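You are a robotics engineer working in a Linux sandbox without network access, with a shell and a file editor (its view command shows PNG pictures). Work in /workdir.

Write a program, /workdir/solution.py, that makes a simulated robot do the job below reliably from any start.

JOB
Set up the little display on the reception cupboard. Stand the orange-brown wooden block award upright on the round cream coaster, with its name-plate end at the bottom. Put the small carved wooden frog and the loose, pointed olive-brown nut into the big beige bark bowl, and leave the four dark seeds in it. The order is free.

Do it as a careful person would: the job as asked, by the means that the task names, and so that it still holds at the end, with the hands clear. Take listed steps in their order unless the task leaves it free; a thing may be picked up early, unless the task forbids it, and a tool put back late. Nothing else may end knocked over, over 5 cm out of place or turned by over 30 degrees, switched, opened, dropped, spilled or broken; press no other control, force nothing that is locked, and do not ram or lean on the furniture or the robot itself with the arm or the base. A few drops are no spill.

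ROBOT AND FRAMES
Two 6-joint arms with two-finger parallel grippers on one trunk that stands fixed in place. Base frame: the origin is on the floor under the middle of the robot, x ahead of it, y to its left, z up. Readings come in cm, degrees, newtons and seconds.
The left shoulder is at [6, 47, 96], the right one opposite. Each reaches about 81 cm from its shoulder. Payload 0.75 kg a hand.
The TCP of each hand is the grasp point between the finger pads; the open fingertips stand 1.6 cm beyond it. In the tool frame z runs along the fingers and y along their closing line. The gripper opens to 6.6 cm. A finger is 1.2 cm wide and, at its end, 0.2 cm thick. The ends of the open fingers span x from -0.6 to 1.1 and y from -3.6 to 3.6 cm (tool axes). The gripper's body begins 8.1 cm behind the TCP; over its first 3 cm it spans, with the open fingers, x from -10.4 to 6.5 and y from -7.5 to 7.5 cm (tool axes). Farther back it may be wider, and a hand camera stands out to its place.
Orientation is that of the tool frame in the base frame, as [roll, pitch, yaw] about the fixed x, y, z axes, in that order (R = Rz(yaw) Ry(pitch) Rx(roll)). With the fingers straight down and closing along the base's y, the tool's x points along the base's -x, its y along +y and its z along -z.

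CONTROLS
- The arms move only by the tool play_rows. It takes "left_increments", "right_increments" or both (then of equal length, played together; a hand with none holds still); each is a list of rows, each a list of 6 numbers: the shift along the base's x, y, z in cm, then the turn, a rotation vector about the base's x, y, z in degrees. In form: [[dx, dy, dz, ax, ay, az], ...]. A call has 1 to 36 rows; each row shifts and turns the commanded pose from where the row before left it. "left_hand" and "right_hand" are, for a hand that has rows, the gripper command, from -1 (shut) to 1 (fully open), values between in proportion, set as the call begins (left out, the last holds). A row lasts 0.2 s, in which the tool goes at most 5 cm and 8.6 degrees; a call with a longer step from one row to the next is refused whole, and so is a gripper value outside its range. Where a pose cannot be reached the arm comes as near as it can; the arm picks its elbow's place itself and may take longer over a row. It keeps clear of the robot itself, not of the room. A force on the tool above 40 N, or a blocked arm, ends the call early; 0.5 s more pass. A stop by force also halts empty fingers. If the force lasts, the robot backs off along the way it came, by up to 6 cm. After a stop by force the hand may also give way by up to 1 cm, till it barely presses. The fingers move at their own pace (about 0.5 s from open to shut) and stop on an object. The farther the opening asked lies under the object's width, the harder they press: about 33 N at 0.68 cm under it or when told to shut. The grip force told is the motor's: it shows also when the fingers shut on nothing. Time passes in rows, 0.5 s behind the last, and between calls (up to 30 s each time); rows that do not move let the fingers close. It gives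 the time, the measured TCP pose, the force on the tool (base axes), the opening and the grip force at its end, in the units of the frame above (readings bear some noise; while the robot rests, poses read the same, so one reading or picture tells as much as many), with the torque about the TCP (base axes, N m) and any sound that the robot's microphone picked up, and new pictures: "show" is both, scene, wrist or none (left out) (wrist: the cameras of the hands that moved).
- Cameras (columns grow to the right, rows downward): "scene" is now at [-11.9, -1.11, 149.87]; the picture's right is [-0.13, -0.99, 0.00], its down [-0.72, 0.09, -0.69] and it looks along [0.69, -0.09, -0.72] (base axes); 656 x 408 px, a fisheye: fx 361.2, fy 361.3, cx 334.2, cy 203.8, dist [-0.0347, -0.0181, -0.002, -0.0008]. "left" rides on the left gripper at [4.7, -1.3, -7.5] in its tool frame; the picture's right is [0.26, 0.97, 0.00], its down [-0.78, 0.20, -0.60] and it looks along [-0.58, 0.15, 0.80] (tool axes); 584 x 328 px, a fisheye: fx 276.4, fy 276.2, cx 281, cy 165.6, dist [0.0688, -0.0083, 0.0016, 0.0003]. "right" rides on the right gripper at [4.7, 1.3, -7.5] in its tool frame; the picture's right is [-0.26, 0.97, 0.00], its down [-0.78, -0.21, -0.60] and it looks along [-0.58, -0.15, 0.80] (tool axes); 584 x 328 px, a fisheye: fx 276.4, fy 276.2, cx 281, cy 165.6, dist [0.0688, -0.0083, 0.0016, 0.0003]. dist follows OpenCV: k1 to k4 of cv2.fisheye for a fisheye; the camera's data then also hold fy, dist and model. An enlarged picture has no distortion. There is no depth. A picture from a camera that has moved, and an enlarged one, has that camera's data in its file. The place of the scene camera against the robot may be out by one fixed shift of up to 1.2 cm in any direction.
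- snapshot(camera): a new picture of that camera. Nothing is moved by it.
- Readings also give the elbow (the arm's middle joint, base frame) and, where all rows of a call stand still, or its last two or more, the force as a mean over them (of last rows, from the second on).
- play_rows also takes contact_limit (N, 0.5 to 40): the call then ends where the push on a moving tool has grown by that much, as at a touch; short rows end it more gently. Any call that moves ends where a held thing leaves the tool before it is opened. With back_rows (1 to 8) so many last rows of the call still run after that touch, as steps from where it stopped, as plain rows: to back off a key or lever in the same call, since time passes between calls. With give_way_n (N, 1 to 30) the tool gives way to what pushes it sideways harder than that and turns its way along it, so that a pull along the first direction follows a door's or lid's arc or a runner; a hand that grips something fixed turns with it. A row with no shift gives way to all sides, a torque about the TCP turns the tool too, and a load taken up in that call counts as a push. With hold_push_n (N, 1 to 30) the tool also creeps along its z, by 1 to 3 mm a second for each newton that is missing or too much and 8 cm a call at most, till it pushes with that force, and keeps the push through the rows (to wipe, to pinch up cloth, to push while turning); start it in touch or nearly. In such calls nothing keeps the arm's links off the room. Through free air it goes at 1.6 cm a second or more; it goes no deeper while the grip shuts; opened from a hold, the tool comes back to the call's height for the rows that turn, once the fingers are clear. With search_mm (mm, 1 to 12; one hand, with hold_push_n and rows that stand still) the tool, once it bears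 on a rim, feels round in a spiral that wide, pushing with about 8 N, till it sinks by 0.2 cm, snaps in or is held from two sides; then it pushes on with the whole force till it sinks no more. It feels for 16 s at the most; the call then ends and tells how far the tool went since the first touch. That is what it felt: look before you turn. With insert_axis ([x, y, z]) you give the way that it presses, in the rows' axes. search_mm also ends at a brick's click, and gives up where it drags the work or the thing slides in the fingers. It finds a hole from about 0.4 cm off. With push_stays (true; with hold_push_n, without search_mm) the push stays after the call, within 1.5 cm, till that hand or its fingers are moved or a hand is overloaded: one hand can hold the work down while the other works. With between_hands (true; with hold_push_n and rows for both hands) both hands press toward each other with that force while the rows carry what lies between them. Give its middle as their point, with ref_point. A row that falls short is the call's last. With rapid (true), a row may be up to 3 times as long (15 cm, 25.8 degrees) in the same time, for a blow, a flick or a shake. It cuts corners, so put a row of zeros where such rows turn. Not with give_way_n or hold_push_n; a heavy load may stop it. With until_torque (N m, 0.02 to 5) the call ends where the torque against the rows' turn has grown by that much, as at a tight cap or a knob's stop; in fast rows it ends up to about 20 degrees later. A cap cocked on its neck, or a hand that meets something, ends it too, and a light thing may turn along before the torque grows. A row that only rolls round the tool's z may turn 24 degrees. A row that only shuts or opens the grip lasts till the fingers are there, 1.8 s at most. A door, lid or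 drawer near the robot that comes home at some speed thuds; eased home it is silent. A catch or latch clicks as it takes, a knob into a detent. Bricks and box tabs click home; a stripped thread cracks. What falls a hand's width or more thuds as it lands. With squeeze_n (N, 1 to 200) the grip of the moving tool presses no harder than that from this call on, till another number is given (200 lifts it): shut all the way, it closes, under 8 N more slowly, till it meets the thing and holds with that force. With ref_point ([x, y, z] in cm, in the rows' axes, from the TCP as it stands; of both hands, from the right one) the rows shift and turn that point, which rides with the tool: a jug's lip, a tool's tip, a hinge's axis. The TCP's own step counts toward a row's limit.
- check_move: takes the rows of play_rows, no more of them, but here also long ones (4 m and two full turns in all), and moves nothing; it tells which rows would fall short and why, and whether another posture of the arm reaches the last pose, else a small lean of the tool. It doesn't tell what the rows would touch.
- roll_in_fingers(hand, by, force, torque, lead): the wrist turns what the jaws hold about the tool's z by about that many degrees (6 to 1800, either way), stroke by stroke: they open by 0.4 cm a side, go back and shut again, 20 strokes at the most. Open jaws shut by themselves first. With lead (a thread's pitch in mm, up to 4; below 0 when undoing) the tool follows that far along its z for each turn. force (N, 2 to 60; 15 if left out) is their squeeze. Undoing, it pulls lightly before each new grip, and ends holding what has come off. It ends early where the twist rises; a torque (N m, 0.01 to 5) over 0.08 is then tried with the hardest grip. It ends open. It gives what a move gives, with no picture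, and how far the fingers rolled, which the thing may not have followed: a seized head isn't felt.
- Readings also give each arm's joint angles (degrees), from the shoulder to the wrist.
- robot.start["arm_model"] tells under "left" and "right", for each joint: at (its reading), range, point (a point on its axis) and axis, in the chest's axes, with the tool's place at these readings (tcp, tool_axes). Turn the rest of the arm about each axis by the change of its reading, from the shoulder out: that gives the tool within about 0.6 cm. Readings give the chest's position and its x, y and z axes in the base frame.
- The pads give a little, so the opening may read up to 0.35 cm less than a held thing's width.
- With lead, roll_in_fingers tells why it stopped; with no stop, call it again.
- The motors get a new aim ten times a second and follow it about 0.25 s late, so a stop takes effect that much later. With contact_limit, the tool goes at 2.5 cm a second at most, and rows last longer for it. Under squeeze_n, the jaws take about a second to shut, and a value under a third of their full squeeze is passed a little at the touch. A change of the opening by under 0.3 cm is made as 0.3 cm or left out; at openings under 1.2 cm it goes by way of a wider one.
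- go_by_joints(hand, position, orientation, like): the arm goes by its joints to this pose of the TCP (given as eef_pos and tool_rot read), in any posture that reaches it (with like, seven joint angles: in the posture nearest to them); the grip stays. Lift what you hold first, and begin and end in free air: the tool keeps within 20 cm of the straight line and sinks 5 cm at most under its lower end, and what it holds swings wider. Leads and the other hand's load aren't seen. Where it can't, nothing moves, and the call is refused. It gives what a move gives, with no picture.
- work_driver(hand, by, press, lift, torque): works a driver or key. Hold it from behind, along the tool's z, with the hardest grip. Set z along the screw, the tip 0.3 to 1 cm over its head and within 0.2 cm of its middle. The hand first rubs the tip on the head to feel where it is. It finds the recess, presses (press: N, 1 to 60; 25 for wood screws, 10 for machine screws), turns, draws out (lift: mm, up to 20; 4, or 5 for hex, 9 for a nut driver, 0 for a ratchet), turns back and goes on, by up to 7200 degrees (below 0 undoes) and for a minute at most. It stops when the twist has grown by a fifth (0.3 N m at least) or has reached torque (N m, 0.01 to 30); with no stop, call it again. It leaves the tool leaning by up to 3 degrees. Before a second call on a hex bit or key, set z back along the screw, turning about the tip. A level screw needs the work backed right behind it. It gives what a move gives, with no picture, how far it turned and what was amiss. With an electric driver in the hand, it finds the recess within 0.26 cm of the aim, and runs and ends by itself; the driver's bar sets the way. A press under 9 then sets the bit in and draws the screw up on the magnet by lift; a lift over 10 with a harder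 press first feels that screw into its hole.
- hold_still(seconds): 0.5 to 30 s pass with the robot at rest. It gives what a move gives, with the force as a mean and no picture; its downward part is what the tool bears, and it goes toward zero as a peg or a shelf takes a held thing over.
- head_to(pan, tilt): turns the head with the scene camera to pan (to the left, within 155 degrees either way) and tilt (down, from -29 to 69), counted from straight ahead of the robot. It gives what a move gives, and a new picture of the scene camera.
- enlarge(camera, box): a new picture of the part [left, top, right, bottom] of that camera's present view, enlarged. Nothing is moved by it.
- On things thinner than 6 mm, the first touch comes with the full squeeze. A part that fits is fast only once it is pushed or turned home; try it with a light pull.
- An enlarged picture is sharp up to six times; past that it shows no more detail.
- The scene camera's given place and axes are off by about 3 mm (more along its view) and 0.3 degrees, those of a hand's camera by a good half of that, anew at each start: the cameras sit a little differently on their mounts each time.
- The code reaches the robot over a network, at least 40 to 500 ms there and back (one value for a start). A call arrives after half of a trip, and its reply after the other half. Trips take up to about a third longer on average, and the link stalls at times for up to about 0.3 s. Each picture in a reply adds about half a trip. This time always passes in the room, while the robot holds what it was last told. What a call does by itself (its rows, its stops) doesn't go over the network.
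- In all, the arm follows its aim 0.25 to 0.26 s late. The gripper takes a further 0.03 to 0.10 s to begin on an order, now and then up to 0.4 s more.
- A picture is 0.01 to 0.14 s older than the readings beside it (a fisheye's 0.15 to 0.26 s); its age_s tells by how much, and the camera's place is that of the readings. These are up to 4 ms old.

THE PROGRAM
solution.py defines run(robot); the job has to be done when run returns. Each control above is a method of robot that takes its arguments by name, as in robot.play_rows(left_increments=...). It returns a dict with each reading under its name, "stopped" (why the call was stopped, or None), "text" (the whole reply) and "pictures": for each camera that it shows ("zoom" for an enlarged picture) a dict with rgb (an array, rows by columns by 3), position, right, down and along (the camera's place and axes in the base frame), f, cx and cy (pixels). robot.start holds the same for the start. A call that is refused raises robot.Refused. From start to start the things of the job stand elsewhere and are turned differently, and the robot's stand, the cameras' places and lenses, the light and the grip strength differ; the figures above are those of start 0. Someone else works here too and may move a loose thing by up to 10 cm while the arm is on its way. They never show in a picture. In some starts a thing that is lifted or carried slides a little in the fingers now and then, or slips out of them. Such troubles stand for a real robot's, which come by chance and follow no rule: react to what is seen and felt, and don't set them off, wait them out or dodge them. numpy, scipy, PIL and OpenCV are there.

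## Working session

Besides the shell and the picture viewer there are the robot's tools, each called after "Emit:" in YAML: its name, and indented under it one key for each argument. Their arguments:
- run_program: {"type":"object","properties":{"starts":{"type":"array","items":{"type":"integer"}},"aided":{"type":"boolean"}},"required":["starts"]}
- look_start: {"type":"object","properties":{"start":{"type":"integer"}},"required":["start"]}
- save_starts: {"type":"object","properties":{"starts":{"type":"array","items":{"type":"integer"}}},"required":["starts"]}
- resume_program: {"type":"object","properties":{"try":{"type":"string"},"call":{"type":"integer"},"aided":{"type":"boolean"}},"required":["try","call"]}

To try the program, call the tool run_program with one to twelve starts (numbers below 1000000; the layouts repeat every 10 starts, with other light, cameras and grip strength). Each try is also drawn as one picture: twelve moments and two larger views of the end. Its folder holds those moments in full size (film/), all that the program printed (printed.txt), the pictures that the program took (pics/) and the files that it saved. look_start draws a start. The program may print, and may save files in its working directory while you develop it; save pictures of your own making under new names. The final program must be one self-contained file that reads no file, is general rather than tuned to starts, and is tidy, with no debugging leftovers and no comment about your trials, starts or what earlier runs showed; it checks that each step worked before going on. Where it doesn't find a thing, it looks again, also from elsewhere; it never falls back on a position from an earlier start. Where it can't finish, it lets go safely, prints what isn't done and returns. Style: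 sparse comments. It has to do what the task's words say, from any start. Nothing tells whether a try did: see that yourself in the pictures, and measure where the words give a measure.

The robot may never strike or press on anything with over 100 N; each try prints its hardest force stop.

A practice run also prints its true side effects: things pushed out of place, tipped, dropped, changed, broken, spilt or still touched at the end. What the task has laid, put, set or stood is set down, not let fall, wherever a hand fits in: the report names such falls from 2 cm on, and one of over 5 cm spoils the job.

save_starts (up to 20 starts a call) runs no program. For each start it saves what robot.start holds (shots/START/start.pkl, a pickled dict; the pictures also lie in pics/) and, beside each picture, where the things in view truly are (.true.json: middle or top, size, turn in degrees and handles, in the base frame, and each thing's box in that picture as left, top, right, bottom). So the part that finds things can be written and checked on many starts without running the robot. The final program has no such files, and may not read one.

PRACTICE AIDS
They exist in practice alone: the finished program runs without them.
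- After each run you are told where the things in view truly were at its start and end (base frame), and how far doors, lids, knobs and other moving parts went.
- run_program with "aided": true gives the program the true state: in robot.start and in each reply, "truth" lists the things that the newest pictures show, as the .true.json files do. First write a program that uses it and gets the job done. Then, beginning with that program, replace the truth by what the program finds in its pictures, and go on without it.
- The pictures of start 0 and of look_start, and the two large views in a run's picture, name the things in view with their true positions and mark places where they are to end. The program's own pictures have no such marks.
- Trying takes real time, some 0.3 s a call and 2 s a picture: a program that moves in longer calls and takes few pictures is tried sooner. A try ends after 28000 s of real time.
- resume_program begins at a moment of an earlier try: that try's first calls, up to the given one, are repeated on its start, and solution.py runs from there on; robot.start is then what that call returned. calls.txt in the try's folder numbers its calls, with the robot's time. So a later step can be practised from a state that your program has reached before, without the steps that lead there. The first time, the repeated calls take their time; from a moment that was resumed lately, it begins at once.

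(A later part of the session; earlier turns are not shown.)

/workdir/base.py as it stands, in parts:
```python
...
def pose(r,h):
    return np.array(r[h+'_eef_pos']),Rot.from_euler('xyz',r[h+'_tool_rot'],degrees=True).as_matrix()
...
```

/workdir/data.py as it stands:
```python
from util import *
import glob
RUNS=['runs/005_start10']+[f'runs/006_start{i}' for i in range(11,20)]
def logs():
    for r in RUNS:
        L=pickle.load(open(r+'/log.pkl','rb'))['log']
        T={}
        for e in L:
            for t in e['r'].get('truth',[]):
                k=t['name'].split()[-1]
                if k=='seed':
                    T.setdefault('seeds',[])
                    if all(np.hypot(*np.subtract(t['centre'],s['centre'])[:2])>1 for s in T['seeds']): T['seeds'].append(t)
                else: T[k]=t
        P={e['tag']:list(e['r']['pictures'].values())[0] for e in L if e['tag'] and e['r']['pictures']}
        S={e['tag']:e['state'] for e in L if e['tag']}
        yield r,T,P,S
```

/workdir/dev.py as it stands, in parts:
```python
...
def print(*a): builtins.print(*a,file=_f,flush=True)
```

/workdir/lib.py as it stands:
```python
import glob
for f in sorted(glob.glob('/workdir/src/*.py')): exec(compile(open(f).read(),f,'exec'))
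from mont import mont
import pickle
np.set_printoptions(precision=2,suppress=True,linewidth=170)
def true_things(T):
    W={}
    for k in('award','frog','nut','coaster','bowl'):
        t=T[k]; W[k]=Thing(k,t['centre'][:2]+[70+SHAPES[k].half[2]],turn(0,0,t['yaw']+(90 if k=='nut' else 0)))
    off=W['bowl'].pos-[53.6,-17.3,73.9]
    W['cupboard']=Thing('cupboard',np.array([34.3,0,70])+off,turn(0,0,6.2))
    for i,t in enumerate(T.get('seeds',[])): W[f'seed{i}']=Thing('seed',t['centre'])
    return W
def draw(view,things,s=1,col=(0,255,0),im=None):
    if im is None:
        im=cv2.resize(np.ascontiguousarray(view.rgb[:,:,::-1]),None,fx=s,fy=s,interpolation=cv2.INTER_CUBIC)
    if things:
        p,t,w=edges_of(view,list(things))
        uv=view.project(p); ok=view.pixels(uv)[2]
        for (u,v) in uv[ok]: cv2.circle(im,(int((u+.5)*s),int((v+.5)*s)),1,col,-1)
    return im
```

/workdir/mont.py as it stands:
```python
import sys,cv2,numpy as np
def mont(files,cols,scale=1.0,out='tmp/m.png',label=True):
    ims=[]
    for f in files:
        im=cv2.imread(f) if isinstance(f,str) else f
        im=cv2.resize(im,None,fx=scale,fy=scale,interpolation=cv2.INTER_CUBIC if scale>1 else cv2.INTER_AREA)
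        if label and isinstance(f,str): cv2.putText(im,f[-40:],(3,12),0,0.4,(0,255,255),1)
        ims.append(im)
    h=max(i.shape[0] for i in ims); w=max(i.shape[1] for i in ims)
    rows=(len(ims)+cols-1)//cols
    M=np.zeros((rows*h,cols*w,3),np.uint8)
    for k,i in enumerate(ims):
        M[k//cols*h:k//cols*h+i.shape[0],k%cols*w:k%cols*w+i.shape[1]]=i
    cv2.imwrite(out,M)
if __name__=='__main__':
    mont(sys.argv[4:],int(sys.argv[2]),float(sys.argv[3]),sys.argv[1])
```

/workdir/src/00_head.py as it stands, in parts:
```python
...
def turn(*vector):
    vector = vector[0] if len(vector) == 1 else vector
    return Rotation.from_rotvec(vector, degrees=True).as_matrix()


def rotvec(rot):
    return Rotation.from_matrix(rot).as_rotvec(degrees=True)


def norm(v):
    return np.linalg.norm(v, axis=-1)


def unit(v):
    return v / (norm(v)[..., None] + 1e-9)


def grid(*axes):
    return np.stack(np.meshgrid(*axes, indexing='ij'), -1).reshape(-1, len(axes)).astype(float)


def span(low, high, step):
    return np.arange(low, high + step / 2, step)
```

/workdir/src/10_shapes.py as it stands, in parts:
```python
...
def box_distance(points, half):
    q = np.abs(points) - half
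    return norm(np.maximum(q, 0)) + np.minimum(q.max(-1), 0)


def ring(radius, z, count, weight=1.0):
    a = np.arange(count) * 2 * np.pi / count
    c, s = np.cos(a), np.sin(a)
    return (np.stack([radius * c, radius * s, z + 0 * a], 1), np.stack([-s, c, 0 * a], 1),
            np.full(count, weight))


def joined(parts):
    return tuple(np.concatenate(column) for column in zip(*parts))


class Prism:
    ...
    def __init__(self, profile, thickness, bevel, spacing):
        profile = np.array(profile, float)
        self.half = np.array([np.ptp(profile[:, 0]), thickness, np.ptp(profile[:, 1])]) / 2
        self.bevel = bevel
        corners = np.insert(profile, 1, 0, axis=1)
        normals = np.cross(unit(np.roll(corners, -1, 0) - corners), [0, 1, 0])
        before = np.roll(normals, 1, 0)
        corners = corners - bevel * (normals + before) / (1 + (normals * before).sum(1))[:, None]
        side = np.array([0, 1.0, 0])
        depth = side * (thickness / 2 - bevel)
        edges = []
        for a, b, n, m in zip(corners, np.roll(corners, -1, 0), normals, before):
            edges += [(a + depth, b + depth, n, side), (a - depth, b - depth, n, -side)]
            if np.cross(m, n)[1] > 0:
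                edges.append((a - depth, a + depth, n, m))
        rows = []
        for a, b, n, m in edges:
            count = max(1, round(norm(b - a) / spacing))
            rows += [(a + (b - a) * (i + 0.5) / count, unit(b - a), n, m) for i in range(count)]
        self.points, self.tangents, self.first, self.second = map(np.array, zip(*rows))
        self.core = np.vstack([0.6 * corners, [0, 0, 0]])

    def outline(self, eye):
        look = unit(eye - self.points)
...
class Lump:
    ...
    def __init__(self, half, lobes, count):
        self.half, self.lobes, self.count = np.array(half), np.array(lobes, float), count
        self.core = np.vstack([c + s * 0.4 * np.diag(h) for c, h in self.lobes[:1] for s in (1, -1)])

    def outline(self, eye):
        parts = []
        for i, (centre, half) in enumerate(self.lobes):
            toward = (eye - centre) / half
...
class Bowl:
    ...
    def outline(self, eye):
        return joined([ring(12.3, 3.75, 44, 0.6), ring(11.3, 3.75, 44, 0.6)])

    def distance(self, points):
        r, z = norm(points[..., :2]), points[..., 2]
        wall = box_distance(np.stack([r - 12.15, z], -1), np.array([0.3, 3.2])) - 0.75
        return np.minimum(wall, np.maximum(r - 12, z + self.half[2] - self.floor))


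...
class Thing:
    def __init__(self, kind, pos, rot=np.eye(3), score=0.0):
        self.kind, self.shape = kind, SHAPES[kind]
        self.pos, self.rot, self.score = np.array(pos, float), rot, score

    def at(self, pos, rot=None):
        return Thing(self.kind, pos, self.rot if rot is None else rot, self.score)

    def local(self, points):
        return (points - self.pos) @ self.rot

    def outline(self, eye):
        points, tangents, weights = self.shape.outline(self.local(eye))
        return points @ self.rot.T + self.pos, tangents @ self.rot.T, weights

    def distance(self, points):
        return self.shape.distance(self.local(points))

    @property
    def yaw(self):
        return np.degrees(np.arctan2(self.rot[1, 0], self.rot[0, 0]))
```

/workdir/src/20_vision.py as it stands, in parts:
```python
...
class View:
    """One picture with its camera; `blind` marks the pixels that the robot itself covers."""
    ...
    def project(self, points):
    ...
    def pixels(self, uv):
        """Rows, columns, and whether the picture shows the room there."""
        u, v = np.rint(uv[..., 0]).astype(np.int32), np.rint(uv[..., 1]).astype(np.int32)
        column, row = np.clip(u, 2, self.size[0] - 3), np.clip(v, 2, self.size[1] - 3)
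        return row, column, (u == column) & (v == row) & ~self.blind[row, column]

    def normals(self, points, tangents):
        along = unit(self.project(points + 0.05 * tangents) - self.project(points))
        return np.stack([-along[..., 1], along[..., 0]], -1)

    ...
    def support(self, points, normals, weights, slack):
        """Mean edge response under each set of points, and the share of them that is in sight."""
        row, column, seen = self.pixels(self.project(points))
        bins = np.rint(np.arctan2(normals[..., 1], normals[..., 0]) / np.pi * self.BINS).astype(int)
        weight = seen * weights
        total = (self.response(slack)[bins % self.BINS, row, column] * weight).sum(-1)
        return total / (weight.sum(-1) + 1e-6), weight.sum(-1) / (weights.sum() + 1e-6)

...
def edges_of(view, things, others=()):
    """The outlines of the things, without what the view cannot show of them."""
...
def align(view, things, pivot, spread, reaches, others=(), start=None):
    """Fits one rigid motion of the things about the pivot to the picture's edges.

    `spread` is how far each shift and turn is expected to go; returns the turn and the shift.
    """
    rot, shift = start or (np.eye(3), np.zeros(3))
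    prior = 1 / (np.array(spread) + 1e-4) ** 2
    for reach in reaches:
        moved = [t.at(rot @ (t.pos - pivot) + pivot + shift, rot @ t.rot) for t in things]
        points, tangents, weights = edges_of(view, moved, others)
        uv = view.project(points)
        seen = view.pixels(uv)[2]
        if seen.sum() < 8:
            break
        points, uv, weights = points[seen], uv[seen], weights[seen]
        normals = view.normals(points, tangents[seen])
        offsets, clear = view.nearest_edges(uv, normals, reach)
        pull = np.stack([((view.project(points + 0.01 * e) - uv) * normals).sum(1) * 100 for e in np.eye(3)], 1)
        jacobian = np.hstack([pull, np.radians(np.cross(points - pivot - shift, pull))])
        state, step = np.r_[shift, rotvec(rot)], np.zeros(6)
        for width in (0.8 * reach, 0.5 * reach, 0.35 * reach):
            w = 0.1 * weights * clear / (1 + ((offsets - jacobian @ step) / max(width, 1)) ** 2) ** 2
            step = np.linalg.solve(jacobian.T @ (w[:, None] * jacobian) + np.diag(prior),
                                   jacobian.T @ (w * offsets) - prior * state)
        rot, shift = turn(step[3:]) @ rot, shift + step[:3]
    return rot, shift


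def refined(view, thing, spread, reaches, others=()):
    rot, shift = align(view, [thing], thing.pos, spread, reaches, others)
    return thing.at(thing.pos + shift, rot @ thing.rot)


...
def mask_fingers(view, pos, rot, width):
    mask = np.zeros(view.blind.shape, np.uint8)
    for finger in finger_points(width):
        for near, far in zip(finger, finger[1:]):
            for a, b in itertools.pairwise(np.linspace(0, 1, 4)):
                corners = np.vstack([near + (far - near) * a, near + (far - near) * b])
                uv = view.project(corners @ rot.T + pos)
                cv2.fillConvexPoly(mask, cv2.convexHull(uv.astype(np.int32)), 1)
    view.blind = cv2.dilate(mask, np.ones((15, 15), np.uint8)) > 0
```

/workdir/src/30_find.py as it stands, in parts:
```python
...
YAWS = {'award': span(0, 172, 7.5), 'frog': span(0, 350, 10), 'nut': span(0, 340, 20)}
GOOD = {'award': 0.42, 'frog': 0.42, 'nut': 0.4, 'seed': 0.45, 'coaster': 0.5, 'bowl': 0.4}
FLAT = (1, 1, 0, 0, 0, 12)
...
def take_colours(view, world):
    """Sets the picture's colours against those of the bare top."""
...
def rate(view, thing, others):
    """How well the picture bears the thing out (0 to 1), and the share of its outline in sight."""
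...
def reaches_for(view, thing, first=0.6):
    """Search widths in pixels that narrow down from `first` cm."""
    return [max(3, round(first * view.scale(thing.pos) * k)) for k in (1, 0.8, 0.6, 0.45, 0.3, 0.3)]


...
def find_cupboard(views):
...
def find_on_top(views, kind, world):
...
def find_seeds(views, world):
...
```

```bash
cd /workdir && cat > t3.py <<'EOF'
from lib import *
from data import logs
from base import pose
# bowl rim calibration: radius / height from hand and scene views
D=[]
for r,T,P,S in logs():
    W=true_things(T)
    for tag in ('ovR','hand_bowl'):
        if tag not in P: continue
        v=View(P[tag]); others=[t for k,t in W.items() if k not in('bowl',)]
        if tag=='ovR':
            ref=[W['frog'],W['award']]+[t for k,t in W.items() if 'seed' in k]
            pts,t,w=edges_of(v,ref,[W['bowl']]);n=v.normals(pts,t)
            G=grid(span(-2.5,2.5,.1),span(-2.5,2.5,.1),[0]); d=G[np.argmax(v.support(pts+G[:,None],n,w,1)[0])]
            b=W['bowl'].pos+d
            D.append((v,b))
R=span(10.6,13.4,.1); Z=span(2.4,4.8,.15)
M=np.zeros((len(Z),len(R)))
for v,b in D:
    for i,z in enumerate(Z):
        for j,rr in enumerate(R):
            p,t,w=ring(rr,z,60); p=p+b
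            M[i,j]+=v.support(p,v.normals(p,t),w,1)[0]/len(D)
print('    ',' '.join('%4.1f'%x for x in R))
for z,m in zip(Z,M): print('%4.2f'%z,' '.join('%4d'%(100*x) for x in m))
print(T['bowl'],T['seeds'][0],T['nut'],T['frog'],T['award'])
EOF
python3 t3.py
```

```text
     10.6 10.7 10.8 10.9 11.0 11.1 11.2 11.3 11.4 11.5 11.6 11.7 11.8 11.9 12.0 12.1 12.2 12.3 12.4 12.5 12.6 12.7 12.8 12.9 13.0 13.1 13.2 13.3 13.4
2.40   49   51   50   49   46   44   41   39   37   36   34   33   31   31   31   32   33   33   34   36   39   41   43   45   48   50   52   53   54
2.55   49   50   51   50   48   45   44   42   40   38   37   35   33   33   34   35   35   35   37   39   42   44   47   49   51   53   54   55   55
2.70   47   49   50   50   49   47   46   45   44   42   41   38   36   36   37   37   37   38   40   42   45   48   50   52   54   55   56   56   55
2.85   45   47   49   49   49   49   49   48   47   46   45   43   41   40   39   40   40   40   43   45   48   51   54   55   56   57   57   56   55
3.00   43   46   48   49   50   51   51   51   50   50   50   49   47   44   44   43   43   44   46   49   52   54   56   57   58   58   57   56   54
3.15   41   44   47   49   51   52   53   54   54   55   55   55   53   51   49   46   45   47   49   53   55   56   58   59   59   59   57   55   52
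3.30   37   42   45   49   51   53   56   57   58   60   60   61   60   57   55   51   49   49   51   55   58   59   60   60   60   58   56   53   50
3.45   35   39   44   48   52   55   58   61   63   65   66   66   65   63   60   56   53   52   54   58   61   61   62   61   59   57   54   52   49
3.60   32   37   43   47   52   56   61   65   69   71   72   71   70   68   65   61   58   56   58   60   62   63   63   62   59   56   53   50   47
3.75   30   35   40   46   51   58   64   69   73   76   77   76   73   70   68   65   64   62   61   62   63   64   64   62   59   56   51   48   44
3.90   29   34   38   43   51   60   68   74   77   79   80   79   76   73   71   69   68   66   65   64   64   64   64   62   59   55   50   45   41
4.05   28   32   37   43   52   62   71   76   80   82   82   81   79   76   75   73   71   69   68   68   66   65   63   61   57   53   48   44   39
4.20   27   31   37   45   55   64   71   77   81   83   83   83   81   79   78   76   74   73   72   70   68   65   62   59   56   51   46   41   35
4.35   28   33   40   49   58   65   70   76   80   83   84   84   83   82   80   78   77   75   74   72   69   65   62   58   54   49   44   38   31
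4.50   30   36   44   52   59   65   69   74   78   81   83   84   83   82   81   80   79   78   76   72   69   66   61   57   52   46   40   34   28
4.65   34   40   47   54   59   64   69   72   76   79   82   83   83   82   81   80   80   78   76   73   69   65   60   55   48   42   36   30   26
4.80   38   44   49   55   59   64   67   71   73   76   78   80   81   82   81   80   79   77   75   72   67   63   58   52   46   39   33   28   24
{'name': 'paperbark bowl', 'centre': [60.7, -17.3, 73.9], 'size': [26.4, 25.7, 7.8], 'yaw': -135.0, 'tilt': 0, 'foot_top_z': [70.0, 77.8]} {'name': 'black bean seed', 'centre': [57.5, -14.1, 72.5], 'size': [3.8, 3.4, 2.6], 'yaw': 75.0, 'tilt': 0, 'foot_top_z': [71.2, 73.8]} {'name': 'bunya nut', 'centre': [60.8, 11.8, 71.2], 'size': [2.8, 5.1, 2.4], 'yaw': 27.0, 'tilt': 0, 'foot_top_z': [70.0, 72.4]} {'name': 'wooden frog', 'centre': [51.5, -34.9, 72.5], 'size': [7.7, 2.4, 5.0], 'yaw': -135.0, 'tilt': 0, 'foot_top_z': [70.0, 75.0]} {'name': 'gum block award', 'centre': [48.7, 8.0, 76.2], 'size': [7.5, 4.0, 12.5], 'yaw': -6.0, 'tilt': 0, 'foot_top_z': [70.0, 82.5]}
```

```bash
cd /workdir && python3 - <<'EOF'
import re
s=open('src/10_shapes.py').read()
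s=s.replace("""        return joined([ring(12.3, 3.75, 44, 0.6), ring(11.3, 3.75, 44, 0.6)])

    def distance(self, points):
        r, z = norm(points[..., :2]), points[..., 2]
        wall = box_distance(np.stack([r - 12.15, z], -1), np.array([0.3, 3.2])) - 0.75
        return np.minimum(wall, np.maximum(r - 12, z + self.half[2] - self.floor))
""","""        return joined([ring(12.4, 4.1, 44, 0.5), ring(11.5, 4.1, 44, 0.6)])

    def distance(self, points):
        wall = np.stack([norm(points[..., :2]) - 12.2, points[..., 2]], -1)
        return box_distance(wall, np.array([0.25, 3.2])) - 0.75
""")
s=s.replace("""        self.core = np.vstack([0.6 * corners, [0, 0, 0]])
""","""        self.core = np.vstack([0.6 * corners, [0, 0, 0]])
        self.skin = self.points + bevel * unit(self.first + self.second)
""")
s=s.replace("""for s in (1, -1)])

    def outline(self, eye):
        parts = []""","""for s in (1, -1)])
        self.skin = np.vstack([ring(r, z, 12)[0] for r, z in ((1, 0.3), (0.5, 1), (0.5, -1))]) * self.half

    def outline(self, eye):
        parts = []""")
s=s.replace("""    def local(self, points):
        return (points - self.pos) @ self.rot
""","""    def moved(self, rot, shift, pivot=0):
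        return self.at(rot @ (self.pos - pivot) + pivot + shift, rot @ self.rot)

    def seen_from(self, pos, rot):
        return self.at((self.pos - pos) @ rot, rot.T @ self.rot)

    def local(self, points):
        return (points - self.pos) @ self.rot
""")
s=s.replace("""    @property
    def yaw(self):""","""    @property
    def skin(self):
        return self.shape.skin @ self.rot.T + self.pos

    @property
    def yaw(self):""")
open('src/10_shapes.py','w').write(s)
s=open('src/20_vision.py').read()
s=s.replace("moved = [t.at(rot @ (t.pos - pivot) + pivot + shift, rot @ t.rot) for t in things]","moved = [t.moved(rot, shift, pivot) for t in things]")
s=s.replace("""    rot, shift = align(view, [thing], thing.pos, spread, reaches, others)
    return thing.at(thing.pos + shift, rot @ thing.rot)
""","""    return thing.moved(*align(view, [thing], thing.pos, spread, reaches, others), thing.pos)


def backing(view, things, others=(), slack=2):
    points, tangents, weights = edges_of(view, things, others)
    return view.support(points, view.normals(points, tangents), weights, slack)[0]


def register(view, things, pivot, shift_spread, turn_spread, others=()):
    \"\"\"Searches for the motion that lays the things onto the picture; returns it and its backing.\"\"\"
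    points, tangents, weights = edges_of(view, things, others)
    seen = np.flatnonzero(view.pixels(view.project(points))[2])
    if len(seen) < 15:
        return np.eye(3), np.zeros(3), 0.0
    seen = seen[::1 + len(seen) // 130]
    normals = view.normals(points[seen], tangents[seen])
    turns = grid(*[np.linspace(-2, 2, 9) * turn_spread] * 3)
    turned = (points[seen] - pivot) @ turn(turns).swapaxes(1, 2) + pivot
    guesses = []
    for shift in grid(*[np.linspace(-1.6, 1.6, 5) * shift_spread] * 2, [0]):
        score = view.support(turned + shift, normals, weights[seen], 2 + turn_spread)[0]
        score -= 0.01 * (norm(turns / turn_spread) ** 2 + norm(shift / shift_spread) ** 2)
        guesses.append((score.max(), turn(turns[np.argmax(score)]), shift))
    fits = []
    spread = [shift_spread] * 2 + [0.4] + [turn_spread] * 3
    for _, *start in sorted(guesses, key=lambda g: -g[0])[:4]:
        rot, shift = align(view, things, pivot, spread, (10, 8, 6, 5, 4, 3, 3), others, start)
        score = backing(view, [t.moved(rot, shift, pivot) for t in things], others)
        fits.append((rot, shift, score - 0.005 * norm(np.r_[shift, rotvec(rot)] / spread) ** 2))
    return max(fits, key=lambda f: f[2])
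""")
s=s.replace("""    view.blind = cv2.dilate(mask, np.ones((15, 15), np.uint8)) > 0
""","""    view.blind = cv2.dilate(mask, np.ones((15, 15), np.uint8)) > 0


def mask_thing(view, thing):
    hull = cv2.convexHull(view.project(thing.skin).astype(np.int32))
    mask = cv2.fillConvexPoly(np.zeros(view.blind.shape, np.uint8), hull, 1)
    view.blind |= cv2.dilate(mask, np.ones((21, 21), np.uint8)) > 0
""")
open('src/20_vision.py','w').write(s)
s=open('src/30_find.py').read()
s=s.replace("GOOD = {'award': 0.42, 'frog': 0.42, 'nut': 0.4,","GOOD = {'award': 0.55, 'frog': 0.52, 'nut': 0.4,")
open('src/30_find.py','w').write(s)
EOF
cat > t4.py <<'EOF'
from lib import *
from data import logs
from base import pose
import time
for r,T,P,S in logs():
    W=true_things(T)
    V=[View(P['ovL']),View(P['ovR'])]
    w={'cupboard':find_cupboard(V)}
    for v in V: take_colours(v,w)
    for k in('bowl','award','coaster','frog','nut'):
        f=find_on_top(V,k,w)
        if f: w[k]=f
    w.update(find_seeds(V,w))
    line=r[-2:]+' bowl%s'%np.round((w['bowl'].pos-W['bowl'].pos)[:2],1); t0=time.process_time()
    for k,h in(('award','left'),('nut','left'),('coaster','left'),('frog','right'),('bowl','right')):
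        if 'hand_'+k not in P or k not in w: continue
        v=View(P['hand_'+k]); p,R=pose(S['hand_'+k],h); mask_fingers(v,p,R,6.6)
        rot,sh,sc=register(v,list(w.values()),p,1.2,3)
        r2,s2,c2=register(v,list(W.values()),p,.7,3)
        M={n:t.moved(rot,sh,p) for n,t in w.items()}
        take_colours(v,M)
        others=[t for n,t in M.items() if n!=k]
        f=refined(v,M[k],FLAT,reaches_for(v,M[k]),others); tr=W[k].moved(r2,s2,p)
        a,b=rate(v,f,others)
        line+=' |%s %.2f/%.2f %.0f° %s %.2f,%.1f'%(k[0],sc,c2,norm(rotvec(rot@r2.T)),np.round(f.pos-tr.pos,1),a,b)
    print(line.replace('  ',' ').replace('[ ','[').replace('0.','.'),'%.0fs'%(time.process_time()-t0))
EOF
python3 t4.py
```

```text
10 bowl[-.6 .8] |a .71/.69 1° [-.1 -.1 .1] .70,.9 |n .64/.65 0° [.1 -. -. ] .46,1.0 |c .69/.69 1° [. . -.] .93,1.0 |f .66/.64 0° [-.1 -.1 .2] .50,1.0 |b .72/.72 0° [-.4 .1 .2] .54,.7 5s
11 bowl[1.3 .5] |a .75/.74 1° [-.2 .2 .2] .61,.9 |n .69/.70 2° [-. -.1 -.1] .48,1.0 |c .67/.70 1° [-.  .  .1] .93,1.0 |f .61/.62 2° [-. -.  .1] .57,1.0 |b .72/.73 1° [.7 -.6 .1] .42,.7 5s
12 bowl[.4 .3] |a .69/.68 1° [-.1 .1 . ] .62,.8 |n .57/.64 0° [.  .5 -. ] .42,1.0 |c .70/.76 1° [-.  .  .1] .95,1.0 |f .63/.63 0° [-. -. .] .58,1.0 |b .79/.77 1° [-.3 .1 .1] .63,.7 4s
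13 bowl[1.1 . ] |a .69/.72 1° [-.  .1 .1] .58,.9 |n .60/.63 1° [-.1 -.2 -.2] .48,1.0 |c .82/.87 2° [-. -. -.1] .96,1.0 |f .54/.63 1° [-.1 -.  .2] .48,1.0 |b .67/.68 0° [-.  .1 . ] .46,.7 4s
14 bowl[-.8 -.6] |a .64/.63 1° [-.1 .  .1] .42,.9 |n .59/.60 1° [.1 -.1 -.1] .50,1.0 |c .76/.76 1° [. -. .] .81,1.0 |f .49/.51 1° [-. -. .] .44,1.0 |b .70/.70 1° [-.2 -.2 .1] .16,.7 4s
15 bowl[-.2 .2] |a .72/.67 2° [-.4 .2 .2] .58,.8 |c .87/.86 1° [-. . .] .94,1.0 |f .60/.62 1° [-.2 -.1 .3] .48,1.0 |b .69/.71 0° [-.3 .1 .1] .49,.7 3s
16 bowl[.9 .4] |a .67/.66 1° [-.  .1 .1] .48,.8 |n .62/.59 1° [-.3 .4 .3] .46,1.0 |c .72/.73 1° [. . -.] .90,1.0 |f .50/.52 2° [. . -.] .49,1.0 |b .66/.71 2° [-.2 -.2 .2] .51,.7 4s
17 bowl[.8 .1] |a .70/.69 1° [-.1 .  .1] .54,.9 |n .65/.69 1° [.1 -.3 -. ] .38,1.0 |c .66/.69 1° [. . -.] .88,1.0 |f .66/.68 1° [-.1 -.  .3] .57,1.0 |b .82/.80 1° [-.1 -.  .2] .58,.7 5s
18 bowl[. .2] |a .66/.67 1° [. -.2 .1] .62,.8 |n .63/.65 0° [.1 .1 .2] .38,1.0 |c .68/.70 2° [-.1 .  .2] .94,1.0 |f .60/.62 1° [-. -. .] .61,1.0 |b .79/.80 0° [-.1 -.3 .1] .62,.7 4s
19 bowl[-.8 .5] |a .67/.68 0° [-. . -.] .46,.8 |n .69/.68 1° [-. -.  .1] .57,1.0 |c .71/.72 1° [-.  .  .1] .91,.9 |f .62/.62 1° [-. -. .] .61,1.0 |b .77/.76 1° [-.3 -.  .3] .63,.7 4s
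```

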